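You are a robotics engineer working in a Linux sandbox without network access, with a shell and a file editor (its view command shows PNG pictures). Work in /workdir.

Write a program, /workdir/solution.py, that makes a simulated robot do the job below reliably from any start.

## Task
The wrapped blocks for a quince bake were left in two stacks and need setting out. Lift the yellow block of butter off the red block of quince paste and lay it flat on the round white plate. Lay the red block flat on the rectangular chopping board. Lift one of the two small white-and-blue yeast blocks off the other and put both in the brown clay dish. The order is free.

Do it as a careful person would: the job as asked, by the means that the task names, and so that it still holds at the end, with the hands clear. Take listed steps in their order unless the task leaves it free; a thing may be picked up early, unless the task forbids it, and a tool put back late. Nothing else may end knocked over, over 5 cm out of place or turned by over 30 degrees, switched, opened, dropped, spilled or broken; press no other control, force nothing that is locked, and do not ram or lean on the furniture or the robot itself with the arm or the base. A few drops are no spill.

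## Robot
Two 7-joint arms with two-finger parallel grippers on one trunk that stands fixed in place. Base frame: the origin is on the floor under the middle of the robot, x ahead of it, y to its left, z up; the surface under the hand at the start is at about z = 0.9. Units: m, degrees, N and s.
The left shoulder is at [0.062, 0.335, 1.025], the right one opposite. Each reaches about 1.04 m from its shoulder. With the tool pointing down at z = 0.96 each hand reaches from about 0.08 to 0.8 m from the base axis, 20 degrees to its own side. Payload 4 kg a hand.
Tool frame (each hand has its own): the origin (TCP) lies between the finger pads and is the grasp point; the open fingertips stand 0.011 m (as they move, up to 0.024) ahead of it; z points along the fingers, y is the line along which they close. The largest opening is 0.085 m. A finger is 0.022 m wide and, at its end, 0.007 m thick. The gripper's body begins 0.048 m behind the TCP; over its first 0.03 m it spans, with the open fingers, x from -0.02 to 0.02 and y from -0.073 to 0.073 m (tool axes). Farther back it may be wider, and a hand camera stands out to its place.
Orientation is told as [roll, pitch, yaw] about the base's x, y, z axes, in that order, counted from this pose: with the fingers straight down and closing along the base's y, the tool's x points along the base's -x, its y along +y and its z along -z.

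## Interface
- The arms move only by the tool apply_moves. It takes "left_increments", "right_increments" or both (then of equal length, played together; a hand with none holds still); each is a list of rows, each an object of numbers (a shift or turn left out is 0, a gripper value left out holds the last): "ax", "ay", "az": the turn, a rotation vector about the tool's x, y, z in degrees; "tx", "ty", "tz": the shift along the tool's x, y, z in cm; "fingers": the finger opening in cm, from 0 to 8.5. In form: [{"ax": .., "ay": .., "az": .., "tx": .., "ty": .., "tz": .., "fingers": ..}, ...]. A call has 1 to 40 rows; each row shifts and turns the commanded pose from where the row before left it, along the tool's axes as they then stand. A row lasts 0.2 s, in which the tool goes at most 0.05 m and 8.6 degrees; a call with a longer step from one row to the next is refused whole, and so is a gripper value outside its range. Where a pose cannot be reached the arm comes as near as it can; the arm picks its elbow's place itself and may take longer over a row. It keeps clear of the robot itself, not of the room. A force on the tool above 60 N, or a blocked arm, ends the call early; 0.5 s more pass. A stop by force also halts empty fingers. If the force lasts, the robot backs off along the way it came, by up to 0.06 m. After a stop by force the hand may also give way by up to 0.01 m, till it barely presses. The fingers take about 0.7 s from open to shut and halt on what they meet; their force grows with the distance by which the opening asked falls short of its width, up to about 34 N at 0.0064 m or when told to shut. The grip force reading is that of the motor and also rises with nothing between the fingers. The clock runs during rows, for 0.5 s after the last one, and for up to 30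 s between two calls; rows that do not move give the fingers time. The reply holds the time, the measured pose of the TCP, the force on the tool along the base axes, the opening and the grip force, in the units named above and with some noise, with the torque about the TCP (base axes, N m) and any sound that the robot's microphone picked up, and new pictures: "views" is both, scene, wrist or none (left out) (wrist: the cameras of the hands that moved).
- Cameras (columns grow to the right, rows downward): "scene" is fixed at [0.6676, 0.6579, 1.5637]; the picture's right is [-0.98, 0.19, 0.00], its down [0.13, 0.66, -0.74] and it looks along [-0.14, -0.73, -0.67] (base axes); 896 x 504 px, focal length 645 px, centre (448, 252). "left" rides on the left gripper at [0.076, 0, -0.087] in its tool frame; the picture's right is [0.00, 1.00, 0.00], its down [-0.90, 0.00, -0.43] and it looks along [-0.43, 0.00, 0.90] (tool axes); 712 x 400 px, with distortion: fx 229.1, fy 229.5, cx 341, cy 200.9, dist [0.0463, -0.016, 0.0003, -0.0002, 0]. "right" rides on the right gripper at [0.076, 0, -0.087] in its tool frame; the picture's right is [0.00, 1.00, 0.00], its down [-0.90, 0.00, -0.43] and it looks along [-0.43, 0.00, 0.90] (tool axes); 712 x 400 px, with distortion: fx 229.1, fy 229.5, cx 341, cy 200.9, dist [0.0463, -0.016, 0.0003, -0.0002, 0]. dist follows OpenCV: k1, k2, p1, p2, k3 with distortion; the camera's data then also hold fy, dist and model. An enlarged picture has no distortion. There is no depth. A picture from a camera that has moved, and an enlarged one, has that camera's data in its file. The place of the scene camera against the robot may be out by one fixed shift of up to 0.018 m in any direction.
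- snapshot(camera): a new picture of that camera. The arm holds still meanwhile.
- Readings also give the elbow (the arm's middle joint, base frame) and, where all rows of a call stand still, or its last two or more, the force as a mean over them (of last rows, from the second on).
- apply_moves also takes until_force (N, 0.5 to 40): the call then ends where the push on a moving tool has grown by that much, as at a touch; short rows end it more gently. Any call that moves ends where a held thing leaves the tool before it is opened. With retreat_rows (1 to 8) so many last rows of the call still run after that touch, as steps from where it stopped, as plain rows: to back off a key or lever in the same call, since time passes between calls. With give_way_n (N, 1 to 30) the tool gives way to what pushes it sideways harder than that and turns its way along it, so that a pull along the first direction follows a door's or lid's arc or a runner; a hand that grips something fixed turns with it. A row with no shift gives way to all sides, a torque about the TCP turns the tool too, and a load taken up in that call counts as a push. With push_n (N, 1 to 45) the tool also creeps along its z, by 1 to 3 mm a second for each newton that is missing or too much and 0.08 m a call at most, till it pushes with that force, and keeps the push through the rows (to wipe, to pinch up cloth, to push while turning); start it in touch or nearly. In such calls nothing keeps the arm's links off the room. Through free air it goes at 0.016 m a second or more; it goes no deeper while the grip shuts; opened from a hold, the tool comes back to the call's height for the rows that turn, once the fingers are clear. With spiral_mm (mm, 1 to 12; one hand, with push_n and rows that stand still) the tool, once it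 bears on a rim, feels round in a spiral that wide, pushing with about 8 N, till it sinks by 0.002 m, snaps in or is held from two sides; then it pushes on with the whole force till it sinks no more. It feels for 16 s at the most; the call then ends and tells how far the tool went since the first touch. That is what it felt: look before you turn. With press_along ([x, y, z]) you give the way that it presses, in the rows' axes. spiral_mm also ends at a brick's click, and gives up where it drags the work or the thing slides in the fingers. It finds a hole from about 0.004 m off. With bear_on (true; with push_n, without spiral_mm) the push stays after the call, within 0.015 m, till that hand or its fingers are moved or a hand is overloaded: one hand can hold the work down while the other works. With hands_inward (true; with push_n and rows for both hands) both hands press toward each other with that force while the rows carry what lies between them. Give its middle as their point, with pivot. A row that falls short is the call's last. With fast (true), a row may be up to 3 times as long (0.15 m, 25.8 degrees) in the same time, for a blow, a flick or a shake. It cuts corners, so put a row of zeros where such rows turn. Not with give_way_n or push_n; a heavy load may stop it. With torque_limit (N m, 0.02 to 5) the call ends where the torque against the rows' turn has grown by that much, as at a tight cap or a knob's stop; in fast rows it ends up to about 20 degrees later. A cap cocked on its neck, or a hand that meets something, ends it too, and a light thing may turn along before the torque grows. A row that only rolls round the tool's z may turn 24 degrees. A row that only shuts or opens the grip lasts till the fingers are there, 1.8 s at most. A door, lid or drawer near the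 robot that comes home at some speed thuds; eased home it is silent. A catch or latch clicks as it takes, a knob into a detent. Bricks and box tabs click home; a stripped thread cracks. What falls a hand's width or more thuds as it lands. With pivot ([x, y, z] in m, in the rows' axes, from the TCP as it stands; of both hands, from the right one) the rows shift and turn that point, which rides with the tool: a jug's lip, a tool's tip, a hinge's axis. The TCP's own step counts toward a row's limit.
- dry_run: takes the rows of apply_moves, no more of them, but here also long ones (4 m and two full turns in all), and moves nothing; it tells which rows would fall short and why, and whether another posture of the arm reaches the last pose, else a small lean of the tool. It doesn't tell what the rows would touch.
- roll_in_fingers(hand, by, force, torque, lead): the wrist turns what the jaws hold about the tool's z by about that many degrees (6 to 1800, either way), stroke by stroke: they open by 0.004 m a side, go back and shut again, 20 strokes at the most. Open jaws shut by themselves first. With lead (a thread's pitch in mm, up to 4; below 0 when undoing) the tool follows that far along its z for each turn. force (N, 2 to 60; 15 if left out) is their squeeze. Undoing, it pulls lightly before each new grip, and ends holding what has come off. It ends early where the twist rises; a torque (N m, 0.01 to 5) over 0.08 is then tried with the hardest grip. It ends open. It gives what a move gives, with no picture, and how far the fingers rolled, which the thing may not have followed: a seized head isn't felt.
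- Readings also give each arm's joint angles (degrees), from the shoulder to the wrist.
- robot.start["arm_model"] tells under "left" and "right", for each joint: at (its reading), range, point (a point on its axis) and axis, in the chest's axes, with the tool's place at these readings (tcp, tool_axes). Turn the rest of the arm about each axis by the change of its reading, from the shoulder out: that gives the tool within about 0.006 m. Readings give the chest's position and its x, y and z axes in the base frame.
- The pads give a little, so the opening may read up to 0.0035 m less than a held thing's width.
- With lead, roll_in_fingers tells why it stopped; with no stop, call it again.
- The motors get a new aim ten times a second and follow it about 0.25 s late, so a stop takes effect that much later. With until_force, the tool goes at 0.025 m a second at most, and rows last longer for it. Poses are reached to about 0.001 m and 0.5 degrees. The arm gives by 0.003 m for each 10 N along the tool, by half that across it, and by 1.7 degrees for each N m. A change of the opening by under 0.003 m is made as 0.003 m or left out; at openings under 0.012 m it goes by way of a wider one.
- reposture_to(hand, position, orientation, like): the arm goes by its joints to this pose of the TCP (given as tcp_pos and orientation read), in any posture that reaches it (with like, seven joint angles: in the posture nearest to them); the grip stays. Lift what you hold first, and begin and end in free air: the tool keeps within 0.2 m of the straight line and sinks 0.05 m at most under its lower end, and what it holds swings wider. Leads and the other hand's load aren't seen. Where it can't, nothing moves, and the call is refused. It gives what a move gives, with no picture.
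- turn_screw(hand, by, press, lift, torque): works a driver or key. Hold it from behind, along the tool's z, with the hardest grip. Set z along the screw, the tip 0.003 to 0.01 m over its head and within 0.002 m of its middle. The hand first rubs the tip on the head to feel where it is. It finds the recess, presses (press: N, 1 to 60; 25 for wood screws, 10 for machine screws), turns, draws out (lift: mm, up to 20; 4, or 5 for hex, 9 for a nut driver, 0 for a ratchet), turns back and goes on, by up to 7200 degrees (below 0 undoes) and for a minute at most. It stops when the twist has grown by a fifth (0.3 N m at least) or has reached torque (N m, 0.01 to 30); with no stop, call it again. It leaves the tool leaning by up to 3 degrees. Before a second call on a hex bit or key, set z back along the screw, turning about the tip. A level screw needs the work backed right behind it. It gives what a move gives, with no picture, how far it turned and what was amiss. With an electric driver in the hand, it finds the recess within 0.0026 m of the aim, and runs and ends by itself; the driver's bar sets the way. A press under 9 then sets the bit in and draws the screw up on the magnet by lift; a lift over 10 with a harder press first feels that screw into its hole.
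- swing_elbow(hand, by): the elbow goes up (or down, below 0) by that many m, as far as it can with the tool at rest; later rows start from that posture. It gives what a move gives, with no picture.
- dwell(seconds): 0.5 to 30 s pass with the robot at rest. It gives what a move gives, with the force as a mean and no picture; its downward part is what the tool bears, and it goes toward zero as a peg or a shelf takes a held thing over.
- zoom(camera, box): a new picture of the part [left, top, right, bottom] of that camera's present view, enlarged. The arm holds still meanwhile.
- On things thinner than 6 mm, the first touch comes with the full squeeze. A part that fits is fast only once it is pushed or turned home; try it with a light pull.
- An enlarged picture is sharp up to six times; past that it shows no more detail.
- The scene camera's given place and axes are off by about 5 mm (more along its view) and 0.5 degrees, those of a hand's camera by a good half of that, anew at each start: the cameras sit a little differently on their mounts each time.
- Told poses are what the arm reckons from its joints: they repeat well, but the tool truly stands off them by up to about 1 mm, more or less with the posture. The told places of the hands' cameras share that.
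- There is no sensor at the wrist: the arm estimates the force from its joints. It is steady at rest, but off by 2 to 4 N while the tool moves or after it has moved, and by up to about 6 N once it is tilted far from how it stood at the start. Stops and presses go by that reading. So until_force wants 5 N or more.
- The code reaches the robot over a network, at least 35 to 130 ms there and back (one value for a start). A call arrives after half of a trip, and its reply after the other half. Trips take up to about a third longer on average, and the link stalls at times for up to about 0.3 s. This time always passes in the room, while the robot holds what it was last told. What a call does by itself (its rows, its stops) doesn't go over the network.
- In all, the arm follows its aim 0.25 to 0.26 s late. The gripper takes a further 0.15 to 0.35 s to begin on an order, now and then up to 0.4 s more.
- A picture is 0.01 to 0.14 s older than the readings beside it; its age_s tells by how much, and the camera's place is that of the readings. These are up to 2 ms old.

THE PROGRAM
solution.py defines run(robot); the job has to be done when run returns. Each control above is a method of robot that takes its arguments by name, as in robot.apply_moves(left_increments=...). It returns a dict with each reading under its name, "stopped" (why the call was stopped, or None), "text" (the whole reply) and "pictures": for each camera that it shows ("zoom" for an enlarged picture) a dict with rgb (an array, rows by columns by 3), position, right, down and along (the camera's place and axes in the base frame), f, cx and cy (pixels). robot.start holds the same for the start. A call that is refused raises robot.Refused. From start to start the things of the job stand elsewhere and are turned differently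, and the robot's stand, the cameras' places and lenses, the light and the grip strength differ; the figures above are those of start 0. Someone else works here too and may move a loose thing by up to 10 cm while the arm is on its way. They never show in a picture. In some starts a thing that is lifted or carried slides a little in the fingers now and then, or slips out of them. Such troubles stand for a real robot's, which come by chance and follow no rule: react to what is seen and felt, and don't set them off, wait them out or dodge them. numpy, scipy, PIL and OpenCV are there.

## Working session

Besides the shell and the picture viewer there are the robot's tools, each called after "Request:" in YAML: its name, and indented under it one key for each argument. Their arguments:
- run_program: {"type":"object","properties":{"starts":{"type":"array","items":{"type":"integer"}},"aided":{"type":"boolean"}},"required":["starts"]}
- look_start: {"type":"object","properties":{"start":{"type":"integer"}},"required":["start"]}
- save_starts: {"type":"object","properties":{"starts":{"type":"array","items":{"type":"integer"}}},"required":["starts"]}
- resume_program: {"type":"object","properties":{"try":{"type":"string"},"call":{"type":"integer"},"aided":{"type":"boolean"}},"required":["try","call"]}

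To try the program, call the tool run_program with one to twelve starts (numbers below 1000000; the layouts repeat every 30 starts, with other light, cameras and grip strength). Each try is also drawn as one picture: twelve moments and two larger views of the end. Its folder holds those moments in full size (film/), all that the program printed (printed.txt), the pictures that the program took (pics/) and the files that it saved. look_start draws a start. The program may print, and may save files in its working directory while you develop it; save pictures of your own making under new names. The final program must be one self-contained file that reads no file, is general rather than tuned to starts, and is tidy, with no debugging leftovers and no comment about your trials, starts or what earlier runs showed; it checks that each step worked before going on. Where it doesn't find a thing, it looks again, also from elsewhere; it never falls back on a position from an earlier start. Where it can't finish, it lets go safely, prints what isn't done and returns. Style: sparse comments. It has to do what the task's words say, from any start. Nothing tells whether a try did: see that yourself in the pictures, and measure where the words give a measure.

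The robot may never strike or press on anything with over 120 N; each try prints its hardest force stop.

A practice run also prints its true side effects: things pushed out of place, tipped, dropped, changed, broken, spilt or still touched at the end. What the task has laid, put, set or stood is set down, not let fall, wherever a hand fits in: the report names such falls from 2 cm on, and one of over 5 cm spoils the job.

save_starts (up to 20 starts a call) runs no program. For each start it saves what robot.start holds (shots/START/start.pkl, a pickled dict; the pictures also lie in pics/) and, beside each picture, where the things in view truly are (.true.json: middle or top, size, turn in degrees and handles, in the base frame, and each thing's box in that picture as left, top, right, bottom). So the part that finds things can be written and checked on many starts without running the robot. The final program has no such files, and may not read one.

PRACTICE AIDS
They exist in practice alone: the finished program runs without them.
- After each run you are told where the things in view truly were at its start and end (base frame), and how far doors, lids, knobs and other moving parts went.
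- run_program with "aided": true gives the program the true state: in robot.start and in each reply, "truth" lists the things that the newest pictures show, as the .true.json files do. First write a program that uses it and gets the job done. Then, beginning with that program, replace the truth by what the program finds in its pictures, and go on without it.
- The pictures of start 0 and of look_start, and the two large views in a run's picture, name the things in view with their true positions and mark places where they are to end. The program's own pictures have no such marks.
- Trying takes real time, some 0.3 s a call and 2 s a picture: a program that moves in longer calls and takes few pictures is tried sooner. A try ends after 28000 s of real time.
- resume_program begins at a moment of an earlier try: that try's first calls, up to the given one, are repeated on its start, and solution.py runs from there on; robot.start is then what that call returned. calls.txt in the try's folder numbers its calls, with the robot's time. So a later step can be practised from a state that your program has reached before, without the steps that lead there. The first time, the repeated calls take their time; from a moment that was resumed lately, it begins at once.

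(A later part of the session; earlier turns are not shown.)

```bash
cd /workdir && for s in 3 35; do echo == $s; grep -v "cpu\|   mv \|cand\|   pic" runs/013_start$s/log.txt | cut -c1-140; done
```

```text
== 3
   repost left [-142.8, -5.8, -120.6, 55.8, -16.9, 100.4, 25.0] -> [-9.8, 2.4, -1.6, 57.2, -6.8, 98.2, 15.7] 12.8 [0.4653, 0.3504, 1.3199] N
  survey plate plate [0.4069 0.5497 0.9075] up2 tilt0 yaw-2 m0.94
  survey board board [0.6623 0.1965 0.9085] up2 tilt0 yaw-2 m0.98 | err [-1.7  0.5 -0.5] true yaw178 tilt0
  survey dish dish [ 0.5006 -0.0101  0.92  ] up2 tilt0 yaw21 m0.75
  survey butter butter [0.4488 0.2539 0.97  ] up2 tilt0 yaw90 m0.93 | err [-1.2  0.9  0. ] true yaw-90 tilt0
  survey first yeast yeast [0.4511 0.0998 0.9555] up2 tilt0 yaw94 m0.88 | err [1.1 6.8 3.5] true yaw-90 tilt0
>> set_out ['butter']
   locate  butter [0.4487 0.2541 0.97  ] up2 tilt0 yaw90 m0.93 | err [-1.3  1.1  0. ] true yaw-90 tilt0 
>> pick ['butter']
   seen_by  butter [0.4504 0.2532 0.97  ] up2 tilt0 yaw90 m0.99 | err [0.4 0.2 0. ] true yaw-90 tilt0 ['trim', -4.7, 0.0]
   seen_by  butter [0.4506 0.2534 0.97  ] up2 tilt0 yaw90 m0.99 | err [0.6 0.4 0. ] true yaw-90 tilt0 ['trim', -4.7, 0.0]
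>> put ['butter']
   in-hand best 0.67 at [-1. -4.] unslid 0.64
   refit True plate [0.4065 0.551  0.9075] up2 tilt0 yaw-3 m0.88 | err [-2.5  1.  -2.5] true yaw-92 tilt0 
   check_load  butter [0.4065 0.5488 0.9698] up2 tilt0 yaw-164 m0.99 | err [-0.5 -0.2 -0.2] true yaw16 tilt1 
   in-hand best 0.80 at [0. 0.] unslid 0.80
   refit True plate [0.4065 0.5511 0.9075] up2 tilt0 yaw-4 m0.96 | err [-2.5  1.1 -2.5] true yaw-92 tilt0 
   check_load  butter [0.4065 0.5508 0.925 ] up2 tilt0 yaw-165 m0.99 | err [-1.5 -0.2 -2. ] true yaw15 tilt3 
   refit True plate [0.4067 0.5502 0.9075] up2 tilt0 yaw-5 m0.85 | err [-2.3  0.2 -2.5] true yaw-92 tilt0 
   locate  butter [0.4056 0.5511 0.929 ] up2 tilt0 yaw15 m0.98 | err [-2.4  0.1  2. ] true yaw15 tilt3 
>> set_out ['quince']
   locate  quince [0.4487 0.2542 0.925 ] up2 tilt0 yaw-0 m0.97 | err [-1.3  1.2  0. ] true yaw0 tilt0 
>> pick ['quince']
   seen_by  quince [0.4485 0.2541 0.925 ] up2 tilt0 yaw-0 m0.99 | err [-1.5  1.1  0. ] true yaw0 tilt0 ['trim', -4.8, 0.0]
   seen_by  quince [0.4486 0.2543 0.925 ] up2 tilt0 yaw-0 m0.99 | err [-1.4  1.3  0. ] true yaw0 tilt0 ['trim', -5.1, 0.0]
>> put ['quince']
   in-hand best 0.93 at [0. 0.] unslid 0.93
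   refit True board [0.6625 0.1973 0.9085] up2 tilt0 yaw-2 m1.00 | err [-1.5  1.3 -0.5] true yaw178 tilt0 
   check_load  quince [0.6628 0.1967 0.9751] up2 tilt0 yaw-2 m0.99 | err [-2.2  0.7  1.1] true yaw-2 tilt0 
   in-hand best 0.94 at [0. 0.] unslid 0.94
   refit True board [0.6626 0.1974 0.9085] up2 tilt0 yaw-2 m1.00 | err [-1.4  1.4 -0.5] true yaw178 tilt0 
   check_load  quince [0.6626 0.1972 0.9449] up2 tilt0 yaw-2 m0.99 | err [-2.4  0.2  1.9] true yaw-2 tilt0 
   refit True board [0.6628 0.197  0.9085] up2 tilt0 yaw-2 m0.99 | err [-1.2  1.  -0.5] true yaw178 tilt0 
   locate  quince [0.6636 0.1983 0.942 ] up2 tilt0 yaw-2 m0.97 | err [-1.4  1.3 -1. ] true yaw-2 tilt0 
>> set_out ['first yeast']
   refit True dish [ 0.4958 -0.0157  0.92  ] up2 tilt0 yaw11 m0.90 | err [-1.2  1.3 -1. ] true yaw-1 tilt0 
   locate  yeast [0.4492 0.0942 0.9525] up2 tilt0 yaw90 m0.98 | err [-0.8  1.2  0.5] true yaw-90 tilt0 
>> pick ['first yeast']
   seen_by  yeast [0.4485 0.0941 0.9525] up2 tilt0 yaw90 m0.99 | err [-1.5  1.1  0.5] true yaw-90 tilt0 ['trim', -4.2, 0.0]
   seen_by  yeast [0.4489 0.0944 0.9525] up2 tilt0 yaw90 m0.88 | err [-1.1  1.4  0.5] true yaw-90 tilt0 ['trim', -4.2, 0.0]
>> put ['first yeast']
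   in-hand best 0.84 at [0. 4.] unslid 0.84
   refit True dish [ 0.4964 -0.0155  0.92  ] up2 tilt0 yaw8 m1.24 | err [-0.6  1.5 -1. ] true yaw-1 tilt0 
   check_load  yeast [ 0.5105 -0.0326  0.9919] up2 tilt0 yaw40 m0.88 | err [-0.5  2.4 -0.1] true yaw-140 tilt0 
   in-hand best 0.90 at [0. 2.] unslid 0.90
   refit True dish [ 0.4966 -0.0156  0.92  ] up2 tilt0 yaw13 m1.32 | err [-0.4  1.4 -1. ] true yaw-1 tilt0 
   check_load  yeast [ 0.5112 -0.0339  0.9239] up2 tilt0 yaw40 m0.88 | err [-0.8  2.1 -0.1] true yaw-140 tilt0 
   repost left [-134.2, -8.6, -105.8, 55.2, -22.1, 102.2, 28.3] -> [-10.8, 2.5, -2.9, 56.8, -6.9, 98.5, 15.9] 118.5 [0.4652, 0.3488, 1.3208]
   refit True dish [ 0.5006 -0.0141  0.92  ] up2 tilt0 yaw14 m1.18 | err [ 3.6  2.9 -1. ] true yaw-1 tilt0 
   locate  yeast [ 0.5158 -0.0324  0.9235] up2 tilt0 yaw40 m0.91 | err [3.8 3.6 0.5] true yaw-140 tilt0 
>> set_out ['second yeast']
   refit True dish [ 0.4961 -0.0154  0.92  ] up2 tilt0 yaw8 m0.77 | err [-0.9  1.6 -1. ] true yaw-1 tilt0 
   locate  yeast [0.4494 0.0941 0.9175] up2 tilt0 yaw90 m0.97 | err [-0.6  1.1  0.5] true yaw-90 tilt0 
>> pick ['second yeast']
   seen_by  yeast [0.4483 0.0942 0.9175] up2 tilt0 yaw90 m0.97 | err [-1.7  1.2  0.5] true yaw-90 tilt0 ['trim', -4.6, 0.0]
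   seen_by  yeast [0.4485 0.0942 0.9175] up2 tilt0 yaw90 m0.87 | err [-1.5  1.2  0.5] true yaw-90 tilt0 ['trim', -5.1, 0.0]
>> put ['second yeast']
   in-hand best 0.92 at [ 1. -1.] unslid 0.92
   refit True dish [ 0.4968 -0.016   0.92  ] up2 tilt0 yaw2 m1.19 | err [-0.2  1.  -1. ] true yaw-1 tilt0 
   refit True yeast [ 0.5116 -0.0345  0.9235] up2 tilt0 yaw40 m0.98 | err [-0.4  1.5  0.5] true yaw-140 tilt0 
   check_load  yeast [0.4812 0.0016 0.9934] up2 tilt0 yaw40 m0.87 | err [-0.8  1.6 -0.6] true yaw-140 tilt0 
   in-hand best 0.90 at [0. 2.] unslid 0.90
   refit True dish [ 0.4968 -0.0155  0.92  ] up2 tilt0 yaw-0 m1.06 | err [-0.2  1.5 -1. ] true yaw-1 tilt0 
   refit True yeast [ 0.5122 -0.0344  0.9235] up2 tilt0 yaw41 m0.97 | err [0.2 1.6 0.5] true yaw-140 tilt0 
   check_load  yeast [0.4818 0.0022 0.9236] up2 tilt0 yaw40 m0.87 | err [-1.2  2.2 -0.4] true yaw-140 tilt0 
   refit True dish [ 0.5002 -0.0138  0.92  ] up2 tilt0 yaw-9 m1.16 | err [ 3.2  3.2 -1. ] true yaw-1 tilt0 
   refit True yeast [ 0.5159 -0.0325  0.9235] up2 tilt0 yaw40 m0.95 | err [3.9 3.5 0.5] true yaw-140 tilt0 
   locate  yeast [0.4865 0.0034 0.9235] up2 tilt0 yaw40 m0.92 | err [3.5 3.4 0.5] true yaw-140 tilt0 
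  survey plate plate [0.4067 0.5502 0.9075] up2 tilt0 yaw-5 m0.85 | err [-2.3  0.2 -2.5] true yaw-92 tilt0
  survey board board [0.6628 0.197  0.9085] up2 tilt0 yaw-2 m0.99 | err [-1.2  1.  -0.5] true yaw178 tilt0
  survey dish dish [ 0.5002 -0.0138  0.92  ] up2 tilt0 yaw-9 m1.16 | err [ 3.2  3.2 -1. ] true yaw-1 tilt0
  survey butter butter [0.4056 0.5511 0.929 ] up2 tilt0 yaw15 m0.98 | err [-2.4  0.1  2. ] true yaw15 tilt3
  survey quince quince [0.6636 0.1983 0.942 ] up2 tilt0 yaw-2 m0.97 | err [-1.4  1.3 -1. ] true yaw-2 tilt0
  survey first yeast yeast [ 0.5159 -0.0325  0.9235] up2 tilt0 yaw40 m0.95 | err [3.9 3.5 0.5] true yaw-140 tilt0
  survey second yeast yeast [0.4865 0.0034 0.9235] up2 tilt0 yaw40 m0.92 | err [3.5 3.4 0.5] true yaw-140 tilt0
!! All four blocks are set out.
== 35
  survey plate plate [0.6613 0.3986 0.9075] up2 tilt0 yaw-1 m0.87
  survey board board [0.732  0.1089 0.9085] up2 tilt0 yaw90 m0.95 | err [ 2.   1.9 -0.5] true yaw-90 tilt0
  survey dish dish [ 0.4575 -0.2396  0.92  ] up2 tilt0 yaw-3 m0.87 | err [-2.5 -1.6 -1. ] true yaw79 tilt0
  survey butter butter [0.5021 0.1072 0.97  ] up2 tilt0 yaw90 m0.86 | err [2.1 0.2 0. ] true yaw-90 tilt0
  survey first yeast yeast [ 0.4958 -0.0548  0.9555] up2 tilt0 yaw89 m0.95 | err [-4.2 -1.8  3.5] true yaw-90 tilt0
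>> set_out ['butter']
   locate  butter [0.5005 0.1063 0.97  ] up2 tilt0 yaw90 m0.95 | err [ 0.5 -0.7  0. ] true yaw-90 tilt0 
>> pick ['butter']
   seen_by  butter [0.499  0.1071 0.97  ] up2 tilt0 yaw90 m0.99 | err [-1.   0.1  0. ] true yaw-90 tilt0 ['trim', 0.4, 0.0]
   seen_by  butter [0.4992 0.1068 0.97  ] up2 tilt0 yaw90 m0.99 | err [-0.8 -0.2  0. ] true yaw-90 tilt0 ['trim', -0.9, 0.0]
>> put ['butter']
   in-hand best 0.83 at [ 2. -1.] unslid 0.83
   refit True plate [0.6621 0.3982 0.9075] up2 tilt0 yaw-2 m0.98 | err [ 1.1  1.2 -2.5] true yaw135 tilt0 
   check_load  butter [0.6619 0.3983 0.97  ] up2 tilt0 yaw-180 m0.99 | err [-1.1  0.3  1. ] true yaw0 tilt1 
   in-hand best 0.80 at [1. 3.] unslid 0.80
   refit True plate [0.6625 0.3972 0.9075] up2 tilt0 yaw0 m0.99 | err [ 1.5  0.2 -2.5] true yaw135 tilt0 
   check_load  butter [0.6621 0.3978 0.9268] up2 tilt0 yaw-180 m0.99 | err [ 0.1 -0.2 -0.2] true yaw0 tilt3 
   refit True plate [0.662  0.3977 0.9075] up2 tilt0 yaw-0 m0.97 | err [ 1.   0.7 -2.5] true yaw135 tilt0 
   locate  butter [0.6636 0.3982 0.929 ] up2 tilt0 yaw0 m0.98 | err [0.6 0.2 2. ] true yaw0 tilt3 
>> set_out ['quince']
   locate  quince [0.5006 0.1065 0.925 ] up2 tilt0 yaw0 m0.97 | err [ 0.6 -0.5  0. ] true yaw0 tilt0 
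>> pick ['quince']
   seen_by  quince [0.5012 0.1064 0.925 ] up2 tilt0 yaw0 m0.98 | err [ 1.2 -0.6  0. ] true yaw0 tilt0 ['trim', 0.2, 0.0]
   seen_by  quince [0.5022 0.1066 0.925 ] up2 tilt0 yaw0 m0.95 | err [ 2.2 -0.4  0. ] true yaw0 tilt0 ['trim', -1.2, 0.0]
>> put ['quince']
   in-hand best 0.93 at [-1.  1.] unslid 0.93
   refit True board [0.7312 0.1073 0.9085] up2 tilt0 yaw90 m1.00 | err [ 1.2  0.3 -0.5] true yaw-90 tilt0 
   check_load  quince [0.7323 0.1088 0.9768] up2 tilt0 yaw0 m0.95 | err [ 2.3 -0.2  2.8] true yaw0 tilt1 
   in-hand best 0.93 at [0. 0.] unslid 0.93
   refit True board [0.7312 0.1069 0.9085] up2 tilt0 yaw90 m1.00 | err [ 1.2 -0.1 -0.5] true yaw-90 tilt0 
   check_load  quince [0.7306 0.1078 0.9457] up2 tilt0 yaw0 m0.95 | err [ 1.6 -0.2  2.7] true yaw0 tilt0 
   refit True board [0.7312 0.107  0.9085] up2 tilt0 yaw90 m0.97 | err [ 1.2 -0.  -0.5] true yaw-90 tilt0 
   locate  quince [0.7303 0.1074 0.942 ] up2 tilt0 yaw0 m0.98 | err [ 1.3 -0.6 -1. ] true yaw0 tilt0 
>> set_out ['first yeast']
   locate  yeast [ 0.4975 -0.0531  0.9525] up2 tilt0 yaw90 m0.98 | err [-2.5 -0.1  0.5] true yaw-90 tilt0 
>> pick ['first yeast']
   seen_by  yeast [ 0.4982 -0.053   0.9525] up2 tilt0 yaw90 m1.00 | err [-1.8 -0.   0.5] true yaw-90 tilt0 ['trim', -1.2, 3.7]
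   seen_by  yeast [ 0.4983 -0.0532  0.9525] up2 tilt0 yaw91 m0.88 | err [-1.7 -0.2  0.5] true yaw-90 tilt0 ['trim', -1.2, 3.0]
>> put ['first yeast']
   in-hand best 0.93 at [-1.  3.] unslid 0.93
   refit True dish [ 0.4569 -0.2378  0.92  ] up2 tilt0 yaw5 m1.03 | err [-3.1  0.2 -1. ] true yaw79 tilt0 
   check_load  yeast [ 0.4802 -0.2439  0.9919] up2 tilt0 yaw81 m0.88 | err [-1.8  0.1 -0.1] true yaw-100 tilt0 
   in-hand best 0.93 at [-1.  3.] unslid 0.93
   refit True dish [ 0.4577 -0.2381  0.92  ] up2 tilt0 yaw5 m1.30 | err [-2.3 -0.1 -1. ] true yaw79 tilt0 
   check_load  yeast [ 0.48   -0.2413  0.9235] up2 tilt0 yaw80 m0.88 | err [-1.   0.7 -0.5] true yaw-100 tilt0 
   refit True dish [ 0.4579 -0.2379  0.92  ] up2 tilt0 yaw7 m1.15 | err [-2.1  0.1 -1. ] true yaw79 tilt0 
   locate  yeast [ 0.4791 -0.2415  0.9235] up2 tilt0 yaw80 m0.97 | err [-1.9  0.5  0.5] true yaw-100 tilt0 
>> set_out ['second yeast']
   locate  yeast [ 0.4974 -0.0533  0.9175] up2 tilt0 yaw90 m0.97 | err [-2.6 -0.3  0.5] true yaw-90 tilt0 
>> pick ['second yeast']
   seen_by  yeast [ 0.4985 -0.0533  0.9175] up2 tilt0 yaw90 m1.00 | err [-1.5 -0.3  0.5] true yaw-90 tilt0 ['trim', -1.2, 3.5]
   seen_by  yeast [ 0.4979 -0.0531  0.9175] up2 tilt0 yaw91 m0.98 | err [-2.1 -0.1  0.5] true yaw-90 tilt0 ['trim', -1.2, 2.4]
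>> put ['second yeast']
   in-hand best 0.93 at [0. 1.] unslid 0.93
   refit True dish [ 0.4582 -0.2378  0.92  ] up2 tilt0 yaw5 m1.15 | err [-1.8  0.2 -1. ] true yaw79 tilt0 
   refit True yeast [ 0.4794 -0.2414  0.9235] up2 tilt0 yaw80 m0.96 | err [-1.6  0.6  0.5] true yaw-100 tilt0 
   check_load  yeast [ 0.4329 -0.2334  0.9937] up2 tilt0 yaw81 m0.98 | err [-2.1  0.6  0.7] true yaw-99 tilt0 
   in-hand best 0.90 at [-1.  5.] unslid 0.89
   refit True dish [ 0.458  -0.2377  0.92  ] up2 tilt0 yaw3 m1.07 | err [-2.   0.3 -1. ] true yaw79 tilt0 
   refit True yeast [ 0.4799 -0.2413  0.9235] up2 tilt0 yaw80 m0.96 | err [-1.1  0.7  0.5] true yaw-100 tilt0 
   check_load  yeast [ 0.4324 -0.233   0.9236] up2 tilt0 yaw81 m0.98 | err [-2.6  1.  -0.4] true yaw-100 tilt0 
   refit True dish [ 0.4588 -0.2371  0.92  ] up2 tilt0 yaw1 m1.14 | err [-1.2  0.9 -1. ] true yaw79 tilt0 
   refit True yeast [ 0.4806 -0.2407  0.9235] up2 tilt0 yaw80 m0.95 | err [-0.4  1.3  0.5] true yaw-100 tilt0 
   locate  yeast [ 0.4339 -0.2331  0.9235] up2 tilt0 yaw81 m0.93 | err [-1.1  0.9  0.5] true yaw-100 tilt0 
   repost right [108.1, -23.6, 67.2, 59.2, 33.6, 104.4, -12.4] -> [11.8, 1.5, 21.6, 58.2, -8.5, 98.4, 16.9] 141.6 [0.4631, -0.3485, 1.3201] 
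  survey plate plate [0.662  0.3977 0.9075] up2 tilt0 yaw-0 m0.97 | err [ 1.   0.7 -2.5] true yaw135 tilt0
  survey board board [0.7312 0.107  0.9085] up2 tilt0 yaw90 m0.97 | err [ 1.2 -0.  -0.5] true yaw-90 tilt0
  survey dish dish [ 0.4588 -0.2371  0.92  ] up2 tilt0 yaw1 m1.14 | err [-1.2  0.9 -1. ] true yaw79 tilt0
  survey butter butter [0.6636 0.3982 0.929 ] up2 tilt0 yaw0 m0.98 | err [0.6 0.2 2. ] true yaw0 tilt3
  survey quince quince [0.7303 0.1074 0.942 ] up2 tilt0 yaw0 m0.98 | err [ 1.3 -0.6 -1. ] true yaw0 tilt0
  survey first yeast yeast [ 0.4806 -0.2407  0.9235] up2 tilt0 yaw80 m0.95 | err [-0.4  1.3  0.5] true yaw-100 tilt0
  survey second yeast yeast [ 0.4339 -0.2331  0.9235] up2 tilt0 yaw81 m0.93 | err [-1.1  0.9  0.5] true yaw-100 tilt0
!! All four blocks are set out.
```

```bash
cd /workdir && grep -h "survey " runs/013*/log.txt | awk '{print $2,$3}' | sort | uniq -c; grep -h "survey " runs/013*/log.txt | grep -o "survey [a-z ]*\|m0\.[0-9]*\|m1\.[0-9]*\|err \[[^]]*\]" | paste - - - | sort | cut -c1-90 | awk '{print}' | head -90; grep -h "repost\|!!" runs/013*/log.txt | cut -c1-200
```

```text
     12 board board
     12 butter butter
     12 dish dish
     12 first yeast
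     12 plate plate
      6 quince quince
      6 second yeast
err [ 2.5 -0.3 -2.5]	survey board board 	m0.83
err [ 4.4  1.3 -0.5]	survey dish dish 	m1.02
err [-0.3  1.7 -1. ]	survey first yeast yeast 	m0.82
err [-0.4  1.7 -0.5]	survey dish dish 	m1.08
err [-1.   2.4 -2.5]	survey board board 	m0.99
err [-1.3  2.5  0. ]	survey quince quince 	m0.98
err [-1.7  0.5 -0.5]	survey dish dish 	m0.75
err [-1.7  4.   0.5]	survey plate plate 	m0.90
err [-2.5  3.9 -1. ]	survey butter butter 	m0.97
err [-2.6  4.   0.5]	survey second yeast yeast 	m0.89
err [-3.7  1.9  0. ]	survey first yeast yeast 	m0.97
err [-4.   1.8  3.5]	survey plate plate 	m0.96
m0.74	err [-0.8  2.1 -2.5]	survey board board 
m0.86	err [2.1 0.2 0. ]	survey first yeast yeast 
m0.87	err [-2.5 -1.6 -1. ]	survey butter butter 
m0.88	err [-2.4  2.7  0. ]	survey first yeast yeast 
m0.89	err [ 0.5 -1.2  0.5]	survey second yeast yeast 
m0.89	err [-0.6 -1.2  0.5]	survey plate plate 
m0.91	err [-3.9  1.7 -2.5]	survey board board 
m0.93	err [-1.1  0.9  0.5]	survey plate plate 
m0.93	err [-2.6  5.6  3.5]	survey plate plate 
m0.94	survey board board 	m0.98
m0.95	err [ 2.   1.9 -0.5]	survey dish dish 
m0.95	err [-0.4  1.3  0.5]	survey second yeast yeast 
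m0.95	err [-4.2 -1.8  3.5]	survey plate plate 
m0.97	err [ 0.6  0.2 -0.5]	survey dish dish 
m0.97	err [ 1.   0.7 -2.5]	survey board board 
m0.97	err [ 1.2 -0.  -0.5]	survey dish dish 
m0.97	err [-2.1  2.8 -1. ]	survey first yeast yeast 
m0.97	err [-3.8  1.3  0. ]	survey quince quince 
m0.98	err [ 1.3 -0.6 -1. ]	survey first yeast yeast 
m0.98	err [-2.   3.  -0.5]	survey dish dish 
m0.98	err [0.6 0.2 2. ]	survey quince quince 
m0.98	survey butter butter 	m0.87
m1.02	err [-0.6 -0.8 -1. ]	survey butter butter 
m1.14	err [-1.2  0.9 -1. ]	survey butter butter 
survey board board 	m0.88	err [-2.   2.  -0.5]
survey board board 	m0.92	err [-3.1 -1.1 -0.5]
survey board board 	m0.98	err [-2.1  3.4 -0.5]
survey board board 	m0.99	err [ 2.2 -0.6 -0.5]
survey board board 	m0.99	err [-1.2  1.  -0.5]
survey butter butter 	m0.85	err [-2.8 -1.8  0. ]
survey butter butter 	m0.86	err [ 3.9 -0.6  0. ]
survey butter butter 	m0.93	err [-1.2  0.9  0. ]
survey butter butter 	m0.96	err [3.3 1.5 2. ]
survey butter butter 	m0.98	err [-1.9 -0.2  0. ]
survey butter butter 	m0.98	err [-2.4  0.1  2. ]
survey dish dish 	m0.85	survey butter butter 
survey dish dish 	m1.16	err [ 3.2  3.2 -1. ]
survey dish dish 	m1.17	err [-0.3  0.9 -1. ]
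survey dish dish 	m1.23	err [-1.  -2.7 -1. ]
survey dish dish 	m1.25	err [-0.1 -3.6 -1. ]
survey first yeast yeast 	m0.85	err [-3.9  1.8  3.5]
survey first yeast yeast 	m0.88	err [1.1 6.8 3.5]
survey first yeast yeast 	m0.94	err [0.1 0.9 0.5]
survey first yeast yeast 	m0.95	err [3.9 3.5 0.5]
survey first yeast yeast 	m0.98	err [-1.4 -3.   0.5]
survey first yeast yeast 	m0.98	err [-1.8  2.8  3.5]
survey plate plate 	m0.85	err [-2.3  0.2 -2.5]
survey plate plate 	m0.87	err [-3.4  2.5 -2.5]
survey plate plate 	m0.87	survey board board 
survey plate plate 	m0.90	err [ 2.7  1.4 -2.5]
survey plate plate 	m0.95	err [-1.4  0.2 -2.5]
survey plate plate 	m0.96	err [-3.2  0.2 -2.5]
survey quince quince 	m0.85	err [-0.7 -0.4 -1. ]
survey quince quince 	m0.95	err [ 1.6 -0.4 -1. ]
survey quince quince 	m0.97	err [-1.4  1.3 -1. ]
survey second yeast yeast 	m0.91	err [0.2 0.3 0.5]
survey second yeast yeast 	m0.92	err [3.5 3.4 0.5]
survey second yeast yeast 	m0.94	err [-0.7 -2.4  0.5]
!! All four blocks are set out.
   repost left [-50.5, 5.1, -49.1, 55.9, -0.9, 98.1, 12.0] -> [-10.9, 2.7, -2.4, 56.7, -7.3, 98.8, 16.2] 8.7 [0.4655, 0.3506, 1.3201] None
   repost left [-60.8, 6.3, -62.9, 56.4, 2.2, 97.6, 9.7] -> [-12.8, 2.1, -5.0, 57.6, -6.7, 98.0, 15.3] 76.9 [0.4635, 0.349, 1.3198] None
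!! second yeast: it is not where it was
!! All four blocks are set out.
   repost left [-142.8, -5.8, -120.6, 55.8, -16.9, 100.4, 25.0] -> [-9.8, 2.4, -1.6, 57.2, -6.8, 98.2, 15.7] 12.8 [0.4653, 0.3504, 1.3199] None
   repost left [-134.2, -8.6, -105.8, 55.2, -22.1, 102.2, 28.3] -> [-10.8, 2.5, -2.9, 56.8, -6.9, 98.5, 15.9] 118.5 [0.4652, 0.3488, 1.3208] None
!! All four blocks are set out.
   repost right [108.1, -23.6, 67.2, 59.2, 33.6, 104.4, -12.4] -> [11.8, 1.5, 21.6, 58.2, -8.5, 98.4, 16.9] 141.6 [0.4631, -0.3485, 1.3201] None
!! All four blocks are set out.
!! All four blocks are set out.
!! All four blocks are set out.
```

Request:
run_program:
  starts: [60,61,62,63,64,65,66,67,68,69,70,71]
  aided: true

```text
start 60: the program ran to its end; ended at 165 s after 131 calls; force stops 0; side effects: none; picture: runs/014_start60/film.png
truly, at the start (base frame, m): butter pack middle [0.58, 0.09, 0.97], turned -90.0 degrees; dessert plate top [0.574, 0.252, 0.904], turned 0.0 degrees; quince paste pack middle [0.58, 0.09, 0.925], turned 0.0 degrees; wooden board middle [0.81, 0.09, 0.909], turned -90.0 degrees; yeast pack middle [0.58, -0.07, 0.952], turned -90.0 degrees; clay dish top [0.751, -0.191, 0.906], turned 156.0 degrees; yeast pack middle [0.58, -0.07, 0.917], turned -90.0 degrees; dessert plate middle [0.574, 0.252, 0.91], turned 0.0 degrees; clay dish middle [0.751, -0.191, 0.921], turned 156.0 degrees
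truly, at the end (base frame, m): butter pack middle [0.575, 0.253, 0.929], turned -15.0 degrees; dessert plate top [0.574, 0.252, 0.904], turned 0.0 degrees; quince paste pack middle [0.811, 0.09, 0.943], turned 0.0 degrees; wooden board middle [0.811, 0.09, 0.909], turned -90.0 degrees; yeast pack middle [0.774, -0.188, 0.923], turned -90.0 degrees; clay dish top [0.751, -0.191, 0.906], turned 156.0 degrees; yeast pack middle [0.728, -0.186, 0.923], turned -90.0 degrees; dessert plate middle [0.574, 0.252, 0.91], turned 0.0 degrees
truly, parts that move: wide top drawer slides from 0 (shut) to 400 (open) mm: 0 at the start, 0 to 0 on the way, 0 at the end; soap pump slides from 0 (shut) to 18 (open) mm: -0 at the start, -0 to -0 on the way, -0 at the end; wide middle drawer slides from 0 (shut) to 400 (open) mm: 0 at the start, 0 to 0 on the way, 0 at the end
quince: stopped in row 10 (left hand): the held thing left the tool; the commanded pose is now the measured on
All four blocks are set out.

start 61: the program ran to its end; ended at 137 s after 108 calls; force stops 0; side effects: none; picture: runs/014_start61/film.png
truly, at the start (base frame, m): butter pack middle [0.419, -0.01, 0.97], turned -90.0 degrees; dessert plate top [0.49, 0.311, 0.904], turned 104.0 degrees; quince paste pack middle [0.419, -0.01, 0.925], turned 0.0 degrees; wooden board middle [0.708, -0.002, 0.909], turned -90.0 degrees; yeast pack middle [0.419, -0.17, 0.952], turned -90.0 degrees; clay dish top [0.484, -0.354, 0.906], turned -83.0 degrees; yeast pack middle [0.419, -0.17, 0.917], turned -90.0 degrees; dessert plate middle [0.49, 0.311, 0.91], turned 104.0 degrees; clay dish middle [0.484, -0.354, 0.921], turned -83.0 degrees
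truly, at the end (base frame, m): butter pack middle [0.49, 0.311, 0.929], turned 15.0 degrees; dessert plate top [0.49, 0.311, 0.904], turned 104.0 degrees; quince paste pack middle [0.707, -0.002, 0.943], turned 0.0 degrees; wooden board middle [0.708, -0.002, 0.909], turned -90.0 degrees; yeast pack middle [0.506, -0.361, 0.923], turned -110.0 degrees; clay dish top [0.484, -0.354, 0.906], turned -83.0 degrees; yeast pack middle [0.459, -0.344, 0.923], turned -110.0 degrees; serving spoon middle [0.674, 0.532, 1.066], turned -119.0 degrees; clay dish middle [0.484, -0.354, 0.921], turned -83.0 degrees; nylon turner middle [0.657, 0.563, 1.035], turned -179.0 degrees; ladle middle [0.677, 0.59, 1.052], turned 118.0 degrees; dessert plate middle [0.49, 0.311, 0.91], turned 104.0 degrees; whisk middle [0.728, 0.555, 1.084], turned -14.0 degrees; soap pump middle [0.773, -0.25, 1.054], slid to -0.0 (shut 0.0, open 0.018); water filter lever middle [0.851, -0.49, 1.183], turned to 0.0 degrees (shut 0.0, open 80.0)
truly, parts that move: soap pump slides from 0 (shut) to 18 (open) mm: -0 at the start, -0 to -0 on the way, -0 at the end; water filter lever turns from 0 (shut) to 80 (open) degrees: 0 at the start, 0 to 0 on the way, 0 at the end; wide top drawer slides from 0 (shut) to 400 (open) mm: 0 at the start, 0 to 0 on the way, 0 at the end
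All four blocks are set out.

start 62: the program ran to its end; ended at 234 s after 183 calls; force stops 0; side effects: none; picture: runs/014_start62/film.png
truly, at the start (base frame, m): butter pack middle [0.5, 0.186, 0.97], turned -90.0 degrees; dessert plate top [0.491, 0.393, 0.904], turned 155.0 degrees; quince paste pack middle [0.5, 0.186, 0.925], turned 0.0 degrees; wooden board middle [0.73, 0.186, 0.909], turned -90.0 degrees; yeast pack middle [0.5, 0.026, 0.952], turned -90.0 degrees; clay dish top [0.656, -0.259, 0.906], turned -46.0 degrees; yeast pack middle [0.5, 0.026, 0.917], turned -90.0 degrees; clay dish middle [0.656, -0.259, 0.921], turned -46.0 degrees; dessert plate middle [0.491, 0.393, 0.91], turned 155.0 degrees; soap pump middle [0.854, -0.054, 1.054], slid to -0.0 (shut 0.0, open 0.018)
truly, at the end (base frame, m): butter pack middle [0.489, 0.39, 0.929], turned -15.0 degrees; dessert plate top [0.491, 0.393, 0.904], turned 155.0 degrees; quince paste pack middle [0.73, 0.186, 0.943], turned 0.0 degrees; wooden board middle [0.73, 0.186, 0.909], turned -90.0 degrees; yeast pack middle [0.678, -0.261, 0.923], turned -180.0 degrees; clay dish top [0.656, -0.259, 0.906], turned -46.0 degrees; yeast pack middle [0.633, -0.261, 0.923], turned 180.0 degrees; dessert plate middle [0.491, 0.393, 0.91], turned 155.0 degrees; serving spoon middle [0.674, 0.582, 1.066], turned -119.0 degrees; nylon turner middle [0.657, 0.613, 1.035], turned -179.0 degrees; ladle middle [0.677, 0.64, 1.052], turned 118.0 degrees; whisk middle [0.728, 0.605, 1.084], turned -14.0 degrees
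truly, parts that move: soap pump slides from 0 (shut) to 18 (open) mm: -0 at the start, -0 to -0 on the way, -0 at the end; wide top drawer slides from 0 (shut) to 400 (open) mm: 0 at the start, 0 to 0 on the way, 0 at the end; front right burner knob turns from 0 (shut) to 170 (open) degrees: 0 at the start, 0 to 0 on the way, 0 at the end; wide middle drawer slides from 0 (shut) to 400 (open) mm: 0 at the start, 0 to 0 on the way, 0 at the end; tap temperature collar turns from 0 (shut) to 60 (open) degrees: 0 at the start, 0 to 0 on the way, 0 at the end; tap lever turns from 0 (shut) to 28 (open) degrees: -0 at the start, -0 to -0 on the way, -0 at the end
first yeast: stopped in row 5 (right hand): the held thing left the tool; the commanded pose is now the measur
second yeast: it is not where it was
second yeast: stopped in row 10 (right hand): the held thing left the tool; the commanded pose is now the meas
second yeast: stopped in row 4 (right hand): the held thing left the tool; the commanded pose is now the measu
All four blocks are set out.

start 63: the program ran to its end; ended at 189 s after 138 calls; force stops 0; side effects: none; picture: runs/014_start63/film.png
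truly, at the start (base frame, m): butter pack middle [0.45, 0.253, 0.97], turned -90.0 degrees; dessert plate top [0.409, 0.55, 0.904], turned -92.0 degrees; quince paste pack middle [0.45, 0.253, 0.925], turned 0.0 degrees; wooden board middle [0.664, 0.196, 0.909], turned 178.0 degrees; yeast pack middle [0.45, 0.093, 0.952], turned -90.0 degrees; clay dish top [0.497, -0.017, 0.906], turned -1.0 degrees; yeast pack middle [0.45, 0.093, 0.917], turned -90.0 degrees; dessert plate middle [0.409, 0.55, 0.91], turned -92.0 degrees; clay dish middle [0.497, -0.017, 0.921], turned -1.0 degrees; serving spoon middle [0.624, 0.632, 1.066], turned -119.0 degrees; nylon turner middle [0.607, 0.663, 1.035], turned -179.0 degrees; ladle middle [0.627, 0.69, 1.052], turned 118.0 degrees; whisk middle [0.678, 0.655, 1.084], turned -14.0 degrees; utensil holder middle [0.64, 0.665, 0.99], turned -90.0 degrees; skimmer middle [0.663, 0.692, 1.047], turned 50.0 degrees; wide top drawer middle [0.559, 0.345, 0.734], slid to 0.0 (shut 0.0, open 0.4)
truly, at the end (base frame, m): butter pack middle [0.411, 0.549, 0.927], turned 15.0 degrees; dessert plate top [0.409, 0.55, 0.904], turned -92.0 degrees; quince paste pack middle [0.664, 0.193, 0.943], turned -1.0 degrees; wooden board middle [0.664, 0.196, 0.909], turned 178.0 degrees; yeast pack middle [0.508, -0.036, 0.923], turned -140.0 degrees; clay dish top [0.497, -0.017, 0.906], turned -1.0 degrees; yeast pack middle [0.481, -0.002, 0.923], turned -140.0 degrees; serving spoon middle [0.624, 0.632, 1.066], turned -119.0 degrees; whisk middle [0.678, 0.655, 1.084], turned -14.0 degrees; nylon turner middle [0.607, 0.663, 1.035], turned -179.0 degrees
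truly, parts that move: wide top drawer slides from 0 (shut) to 400 (open) mm: 0 at the start, 0 to 0 on the way, 0 at the end; soap pump slides from 0 (shut) to 18 (open) mm: -0 at the start, -0 to -0 on the way, -0 at the end; wide middle drawer slides from 0 (shut) to 400 (open) mm: 0 at the start, 0 to 0 on the way, 0 at the end; front right burner knob turns from 0 (shut) to 170 (open) degrees: 0 at the start, 0 to 0 on the way, 0 at the end
quince: stopped in row 6 (left hand): the held thing left the tool; the commanded pose is now the measured one
All four blocks are set out.

start 64: the program ran to its end; ended at 143 s after 110 calls; force stops 0; side effects: none; picture: runs/014_start64/film.png
truly, at the start (base frame, m): butter pack middle [0.493, -0.01, 0.97], turned -90.0 degrees; dessert plate top [0.506, 0.338, 0.904], turned 8.0 degrees; quince paste pack middle [0.493, -0.01, 0.925], turned 0.0 degrees; wooden board middle [0.753, 0.198, 0.909], turned -83.0 degrees; yeast pack middle [0.493, -0.17, 0.952], turned -90.0 degrees; clay dish top [0.532, -0.343, 0.906], turned 41.0 degrees; yeast pack middle [0.493, -0.17, 0.917], turned -90.0 degrees; dessert plate middle [0.506, 0.338, 0.91], turned 8.0 degrees; clay dish middle [0.532, -0.343, 0.921], turned 41.0 degrees; wide top drawer middle [0.659, 0.245, 0.734], slid to 0.0 (shut 0.0, open 0.4)
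truly, at the end (base frame, m): butter pack middle [0.507, 0.34, 0.927], turned -15.0 degrees; dessert plate top [0.506, 0.338, 0.904], turned 8.0 degrees; quince paste pack middle [0.753, 0.202, 0.943], turned 7.0 degrees; wooden board middle [0.753, 0.198, 0.909], turned -83.0 degrees; yeast pack middle [0.554, -0.342, 0.923], turned -80.0 degrees; clay dish top [0.532, -0.343, 0.906], turned 41.0 degrees; yeast pack middle [0.507, -0.349, 0.923], turned -80.0 degrees; clay dish middle [0.532, -0.343, 0.921], turned 41.0 degrees; dessert plate middle [0.506, 0.338, 0.91], turned 8.0 degrees; serving spoon middle [0.724, 0.532, 1.066], turned -119.0 degrees; nylon turner middle [0.707, 0.563, 1.035], turned -179.0 degrees; ladle middle [0.727, 0.59, 1.052], turned 118.0 degrees
truly, parts that move: wide top drawer slides from 0 (shut) to 400 (open) mm: 0 at the start, 0 to 0 on the way, 0 at the end; soap pump slides from 0 (shut) to 18 (open) mm: -0 at the start, -0 to -0 on the way, -0 at the end; water filter lever turns from 0 (shut) to 80 (open) degrees: 0 at the start, 0 to 0 on the way, 0 at the end
All four blocks are set out.

start 65: the program ran to its end; ended at 141 s after 108 calls; force stops 0; side effects: none; picture: runs/014_start65/film.png
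truly, at the start (base frame, m): butter pack middle [0.5, 0.107, 0.97], turned -90.0 degrees; dessert plate top [0.661, 0.397, 0.904], turned 135.0 degrees; quince paste pack middle [0.5, 0.107, 0.925], turned 0.0 degrees; wooden board middle [0.73, 0.107, 0.909], turned -90.0 degrees; yeast pack middle [0.5, -0.053, 0.952], turned -90.0 degrees; clay dish top [0.46, -0.238, 0.906], turned 79.0 degrees; yeast pack middle [0.5, -0.053, 0.917], turned -90.0 degrees; clay dish middle [0.46, -0.238, 0.921], turned 79.0 degrees; dessert plate middle [0.661, 0.397, 0.91], turned 135.0 degrees
truly, at the end (base frame, m): butter pack middle [0.661, 0.399, 0.928], turned 0.0 degrees; dessert plate top [0.661, 0.397, 0.904], turned 135.0 degrees; quince paste pack middle [0.73, 0.109, 0.943], turned 0.0 degrees; wooden board middle [0.73, 0.107, 0.909], turned -90.0 degrees; yeast pack middle [0.479, -0.226, 0.923], turned -60.0 degrees; clay dish top [0.46, -0.238, 0.906], turned 79.0 degrees; yeast pack middle [0.438, -0.25, 0.923], turned -60.0 degrees; clay dish middle [0.46, -0.238, 0.921], turned 79.0 degrees; water filter lever middle [0.851, -0.44, 1.183], turned to 0.0 degrees (shut 0.0, open 80.0); serving spoon middle [0.674, 0.582, 1.066], turned -119.0 degrees; nylon turner middle [0.657, 0.613, 1.035], turned -179.0 degrees; ladle middle [0.677, 0.64, 1.052], turned 118.0 degrees; whisk middle [0.728, 0.605, 1.084], turned -14.0 degrees
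truly, parts that move: water filter lever turns from 0 (shut) to 80 (open) degrees: 0 at the start, 0 to 0 on the way, 0 at the end; wide top drawer slides from 0 (shut) to 400 (open) mm: 0 at the start, 0 to 0 on the way, 0 at the end; soap pump slides from 0 (shut) to 18 (open) mm: -0 at the start, -0 to -0 on the way, -0 at the end; wide middle drawer slides from 0 (shut) to 400 (open) mm: 0 at the start, 0 to 0 on the way, 0 at the end
All four blocks are set out.

start 66: the program ran to its end; ended at 160 s after 132 calls; force stops 0; side effects: none; picture: runs/014_start66/film.png
truly, at the start (base frame, m): butter pack middle [0.55, 0.083, 0.97], turned -90.0 degrees; dessert plate top [0.538, 0.447, 0.904], turned -168.0 degrees; quince paste pack middle [0.55, 0.083, 0.925], turned 0.0 degrees; wooden board middle [0.78, 0.083, 0.909], turned -90.0 degrees; yeast pack middle [0.55, -0.077, 0.952], turned -90.0 degrees; clay dish top [0.582, -0.293, 0.906], turned 30.0 degrees; yeast pack middle [0.55, -0.077, 0.917], turned -90.0 degrees; clay dish middle [0.582, -0.293, 0.921], turned 30.0 degrees
truly, at the end (base frame, m): butter pack middle [0.538, 0.448, 0.929], turned 0.0 degrees; dessert plate top [0.538, 0.447, 0.904], turned -168.0 degrees; quince paste pack middle [0.78, 0.083, 0.943], turned 0.0 degrees; wooden board middle [0.78, 0.083, 0.909], turned -90.0 degrees; yeast pack middle [0.604, -0.293, 0.923], turned -90.0 degrees; clay dish top [0.582, -0.293, 0.906], turned 30.0 degrees; yeast pack middle [0.556, -0.293, 0.923], turned -90.0 degrees; clay dish middle [0.582, -0.293, 0.921], turned 30.0 degrees; dessert plate middle [0.538, 0.447, 0.91], turned -168.0 degrees
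truly, parts that move: wide top drawer slides from 0 (shut) to 400 (open) mm: 0 at the start, 0 to 0 on the way, 0 at the end; soap pump slides from 0 (shut) to 18 (open) mm: -0 at the start, -0 to -0 on the way, -0 at the end; front right burner knob turns from 0 (shut) to 170 (open) degrees: 0 at the start, 0 to 0 on the way, 0 at the end; water filter lever turns from 0 (shut) to 80 (open) degrees: 0 at the start, 0 to 0 on the way, 0 at the end
quince: stopped in row 11 (left hand): the held thing left the tool; the commanded pose is now the measured on
All four blocks are set out.

start 67: the program ran to its end; ended at 146 s after 112 calls; force stops 0; side effects: none; picture: runs/014_start67/film.png
truly, at the start (base frame, m): butter pack middle [0.5, 0.171, 0.97], turned -90.0 degrees; dessert plate top [0.502, 0.339, 0.904], turned -179.0 degrees; quince paste pack middle [0.5, 0.171, 0.925], turned 0.0 degrees; wooden board middle [0.73, 0.171, 0.909], turned -90.0 degrees; yeast pack middle [0.5, 0.011, 0.952], turned -90.0 degrees; clay dish top [0.68, -0.101, 0.906], turned -118.0 degrees; yeast pack middle [0.5, 0.011, 0.917], turned -90.0 degrees; dessert plate middle [0.502, 0.339, 0.91], turned -179.0 degrees; clay dish middle [0.68, -0.101, 0.921], turned -118.0 degrees
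truly, at the end (base frame, m): butter pack middle [0.502, 0.34, 0.929], turned -15.0 degrees; dessert plate top [0.502, 0.339, 0.904], turned -179.0 degrees; quince paste pack middle [0.729, 0.172, 0.943], turned 0.0 degrees; wooden board middle [0.73, 0.171, 0.909], turned -90.0 degrees; yeast pack middle [0.702, -0.094, 0.923], turned -170.0 degrees; clay dish top [0.68, -0.101, 0.906], turned -118.0 degrees; yeast pack middle [0.653, -0.102, 0.923], turned -170.0 degrees; dessert plate middle [0.502, 0.339, 0.91], turned -179.0 degrees; serving spoon middle [0.674, 0.582, 1.066], turned -119.0 degrees; nylon turner middle [0.657, 0.613, 1.035], turned -179.0 degrees; ladle middle [0.677, 0.64, 1.052], turned 118.0 degrees; whisk middle [0.728, 0.605, 1.084], turned -14.0 degrees
truly, parts that move: wide top drawer slides from 0 (shut) to 400 (open) mm: 0 at the start, 0 to 0 on the way, 0 at the end; soap pump slides from 0 (shut) to 18 (open) mm: -0 at the start, -0 to -0 on the way, -0 at the end; wide middle drawer slides from 0 (shut) to 400 (open) mm: 0 at the start, 0 to 0 on the way, 0 at the end
All four blocks are set out.

start 68: the program ran to its end; ended at 147 s after 108 calls; force stops 0; side effects: none; picture: runs/014_start68/film.png
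truly, at the start (base frame, m): butter pack middle [0.5, 0.127, 0.97], turned -90.0 degrees; dessert plate top [0.491, 0.469, 0.904], turned 6.0 degrees; quince paste pack middle [0.5, 0.127, 0.925], turned 0.0 degrees; wooden board middle [0.732, 0.088, 0.909], turned -167.0 degrees; yeast pack middle [0.5, -0.033, 0.952], turned -90.0 degrees; clay dish top [0.65, -0.284, 0.906], turned -81.0 degrees; yeast pack middle [0.5, -0.033, 0.917], turned -90.0 degrees; clay dish middle [0.65, -0.284, 0.921], turned -81.0 degrees; dessert plate middle [0.491, 0.469, 0.91], turned 6.0 degrees; soap pump middle [0.854, -0.113, 1.054], slid to -0.0 (shut 0.0, open 0.018); serving spoon middle [0.674, 0.532, 1.066], turned -119.0 degrees; nylon turner middle [0.657, 0.563, 1.035], turned -179.0 degrees
truly, at the end (base frame, m): butter pack middle [0.491, 0.469, 0.929], turned 0.0 degrees; dessert plate top [0.491, 0.469, 0.904], turned 6.0 degrees; quince paste pack middle [0.732, 0.088, 0.943], turned 13.0 degrees; wooden board middle [0.732, 0.088, 0.909], turned -167.0 degrees; yeast pack middle [0.673, -0.283, 0.923], turned -90.0 degrees; clay dish top [0.65, -0.284, 0.906], turned -81.0 degrees; yeast pack middle [0.623, -0.283, 0.923], turned -180.0 degrees; serving spoon middle [0.674, 0.532, 1.066], turned -119.0 degrees; nylon turner middle [0.657, 0.563, 1.035], turned -179.0 degrees; ladle middle [0.677, 0.59, 1.052], turned 118.0 degrees; whisk middle [0.728, 0.555, 1.084], turned -14.0 degrees; dessert plate middle [0.491, 0.469, 0.91], turned 6.0 degrees
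truly, parts that move: soap pump slides from 0 (shut) to 18 (open) mm: -0 at the start, -0 to -0 on the way, -0 at the end; wide top drawer slides from 0 (shut) to 400 (open) mm: 0 at the start, 0 to 0 on the way, 0 at the end; front right burner knob turns from 0 (shut) to 170 (open) degrees: 0 at the start, 0 to 0 on the way, 0 at the end; back right burner knob turns from 0 (shut) to 170 (open) degrees: 0 at the start, 0 to 0 on the way, 0 at the end; wide middle drawer slides from 0 (shut) to 400 (open) mm: 0 at the start, 0 to 0 on the way, 0 at the end
All four blocks are set out.

start 69: the program ran to its end; ended at 154 s after 122 calls; force stops 0; side effects: none; picture: runs/014_start69/film.png
truly, at the start (base frame, m): butter pack middle [0.55, 0.073, 0.97], turned -90.0 degrees; dessert plate top [0.523, 0.437, 0.904], turned 56.0 degrees; quince paste pack middle [0.55, 0.073, 0.925], turned 0.0 degrees; wooden board middle [0.78, 0.073, 0.909], turned -90.0 degrees; yeast pack middle [0.55, -0.087, 0.952], turned -90.0 degrees; clay dish top [0.71, -0.329, 0.906], turned -176.0 degrees; yeast pack middle [0.55, -0.087, 0.917], turned -90.0 degrees; dessert plate middle [0.523, 0.437, 0.91], turned 56.0 degrees
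truly, at the end (base frame, m): butter pack middle [0.523, 0.438, 0.929], turned 0.0 degrees; dessert plate top [0.523, 0.437, 0.904], turned 56.0 degrees; quince paste pack middle [0.781, 0.073, 0.943], turned 0.0 degrees; wooden board middle [0.78, 0.073, 0.909], turned -90.0 degrees; yeast pack middle [0.734, -0.331, 0.923], turned -90.0 degrees; clay dish top [0.71, -0.329, 0.906], turned -176.0 degrees; yeast pack middle [0.687, -0.331, 0.923], turned -90.0 degrees; dessert plate middle [0.523, 0.437, 0.91], turned 56.0 degrees; serving spoon middle [0.724, 0.533, 1.066], turned -118.0 degrees; nylon turner middle [0.707, 0.563, 1.035], turned -179.0 degrees; ladle middle [0.727, 0.59, 1.052], turned 118.0 degrees; whisk middle [0.778, 0.555, 1.084], turned -14.0 degrees
truly, parts that move: wide top drawer slides from 0 (shut) to 400 (open) mm: 0 at the start, 0 to 0 on the way, 0 at the end; soap pump slides from 0 (shut) to 18 (open) mm: -0 at the start, -0 to -0 on the way, -0 at the end; front right burner knob turns from 0 (shut) to 170 (open) degrees: 0 at the start, 0 to 0 on the way, 0 at the end; wide middle drawer slides from 0 (shut) to 400 (open) mm: 0 at the start, 0 to 0 on the way, 0 at the end; water filter lever turns from 0 (shut) to 80 (open) degrees: 0 at the start, 0 to 0 on the way, 0 at the end; tap temperature collar turns from 0 (shut) to 60 (open) degrees: 0 at the start, 0 to 0 on the way, 0 at the end
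second yeast: it is not where it was
All four blocks are set out.

start 70: the program ran to its end; ended at 148 s after 109 calls; force stops 0; side effects: none; picture: runs/014_start70/film.png
truly, at the start (base frame, m): butter pack middle [0.55, 0.157, 0.97], turned -90.0 degrees; dessert plate top [0.495, 0.543, 0.904], turned -89.0 degrees; quince paste pack middle [0.55, 0.157, 0.925], turned 0.0 degrees; wooden board middle [0.78, 0.157, 0.909], turned -90.0 degrees; yeast pack middle [0.55, -0.003, 0.952], turned -90.0 degrees; clay dish top [0.505, -0.273, 0.906], turned 110.0 degrees; yeast pack middle [0.55, -0.003, 0.917], turned -90.0 degrees; clay dish middle [0.505, -0.273, 0.921], turned 110.0 degrees
truly, at the end (base frame, m): butter pack middle [0.495, 0.541, 0.928], turned 45.0 degrees; dessert plate top [0.495, 0.543, 0.904], turned -89.0 degrees; quince paste pack middle [0.78, 0.153, 0.943], turned 0.0 degrees; wooden board middle [0.78, 0.157, 0.909], turned -90.0 degrees; yeast pack middle [0.526, -0.278, 0.923], turned -100.0 degrees; clay dish top [0.505, -0.273, 0.906], turned 110.0 degrees; yeast pack middle [0.479, -0.269, 0.923], turned -100.0 degrees; clay dish middle [0.505, -0.273, 0.921], turned 110.0 degrees
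truly, parts that move: wide top drawer slides from 0 (shut) to 400 (open) mm: 0 at the start, 0 to 0 on the way, 0 at the end; soap pump slides from 0 (shut) to 18 (open) mm: -0 at the start, -0 to -0 on the way, -0 at the end; front right burner knob turns from 0 (shut) to 170 (open) degrees: 0 at the start, 0 to 0 on the way, 0 at the end; wide middle drawer slides from 0 (shut) to 400 (open) mm: 0 at the start, 0 to 0 on the way, 0 at the end; water filter lever turns from 0 (shut) to 80 (open) degrees: 0 at the start, 0 to 0 on the way, 0 at the end
All four blocks are set out.

start 71: the program ran to its end; ended at 193 s after 179 calls; force stops 0; side effects: none; picture: runs/014_start71/film.png
truly, at the start (base frame, m): butter pack middle [0.45, 0.057, 0.97], turned -90.0 degrees; dessert plate top [0.47, 0.392, 0.904], turned -143.0 degrees; quince paste pack middle [0.45, 0.057, 0.925], turned 0.0 degrees; wooden board middle [0.68, 0.057, 0.909], turned -90.0 degrees; yeast pack middle [0.45, -0.103, 0.952], turned -90.0 degrees; clay dish top [0.468, -0.286, 0.906], turned 169.0 degrees; yeast pack middle [0.45, -0.103, 0.917], turned -90.0 degrees; clay dish middle [0.468, -0.286, 0.921], turned 169.0 degrees; dessert plate middle [0.47, 0.392, 0.91], turned -143.0 degrees
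truly, at the end (base frame, m): butter pack middle [0.469, 0.393, 0.929], turned 30.0 degrees; dessert plate top [0.47, 0.392, 0.904], turned -143.0 degrees; quince paste pack middle [0.679, 0.058, 0.943], turned 0.0 degrees; wooden board middle [0.68, 0.057, 0.909], turned -90.0 degrees; yeast pack middle [0.49, -0.288, 0.923], turned -100.0 degrees; clay dish top [0.468, -0.287, 0.906], turned 169.0 degrees; yeast pack middle [0.422, -0.196, 0.917], turned -109.0 degrees; water filter lever middle [0.801, -0.39, 1.183], turned to 0.0 degrees (shut 0.0, open 80.0); clay dish middle [0.468, -0.287, 0.921], turned 169.0 degrees; dessert plate middle [0.47, 0.392, 0.91], turned -143.0 degrees; serving spoon middle [0.624, 0.632, 1.066], turned -119.0 degrees; whisk middle [0.678, 0.655, 1.084], turned -14.0 degrees; nylon turner middle [0.607, 0.663, 1.035], turned -179.0 degrees
truly, parts that move: water filter lever turns from 0 (shut) to 80 (open) degrees: 0 at the start, 0 to 0 on the way, 0 at the end; wide top drawer slides from 0 (shut) to 400 (open) mm: 0 at the start, 0 to 0 on the way, 0 at the end; soap pump slides from 0 (shut) to 18 (open) mm: -0 at the start, -0 to -0 on the way, -0 at the end; wide middle drawer slides from 0 (shut) to 400 (open) mm: 0 at the start, 0 to 0 on the way, 0 at the end; tap lever turns from 0 (shut) to 28 (open) degrees: -0 at the start, -0 to -0 on the way, -0 at the end
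quince: it is not where it was
second yeast: stopped in row 9 (right hand): the held thing left the tool; the commanded pose is now the measu
second yeast: there is no room to grip it
second yeast: there is no room to grip it
second yeast: there is no room to grip it
second yeast: there is no room to grip it
second yeast: there is no room to grip it
second yeast: there is no room to grip it
second yeast: there is no room to grip it
second yeast: there is no room to grip it
second yeast: there is no room to grip it
second yeast: there is no room to grip it
second yeast: there is no room to grip it
second yeast: there is no room to grip it
second yeast: there is no room to grip it
Not set out: second yeast
```

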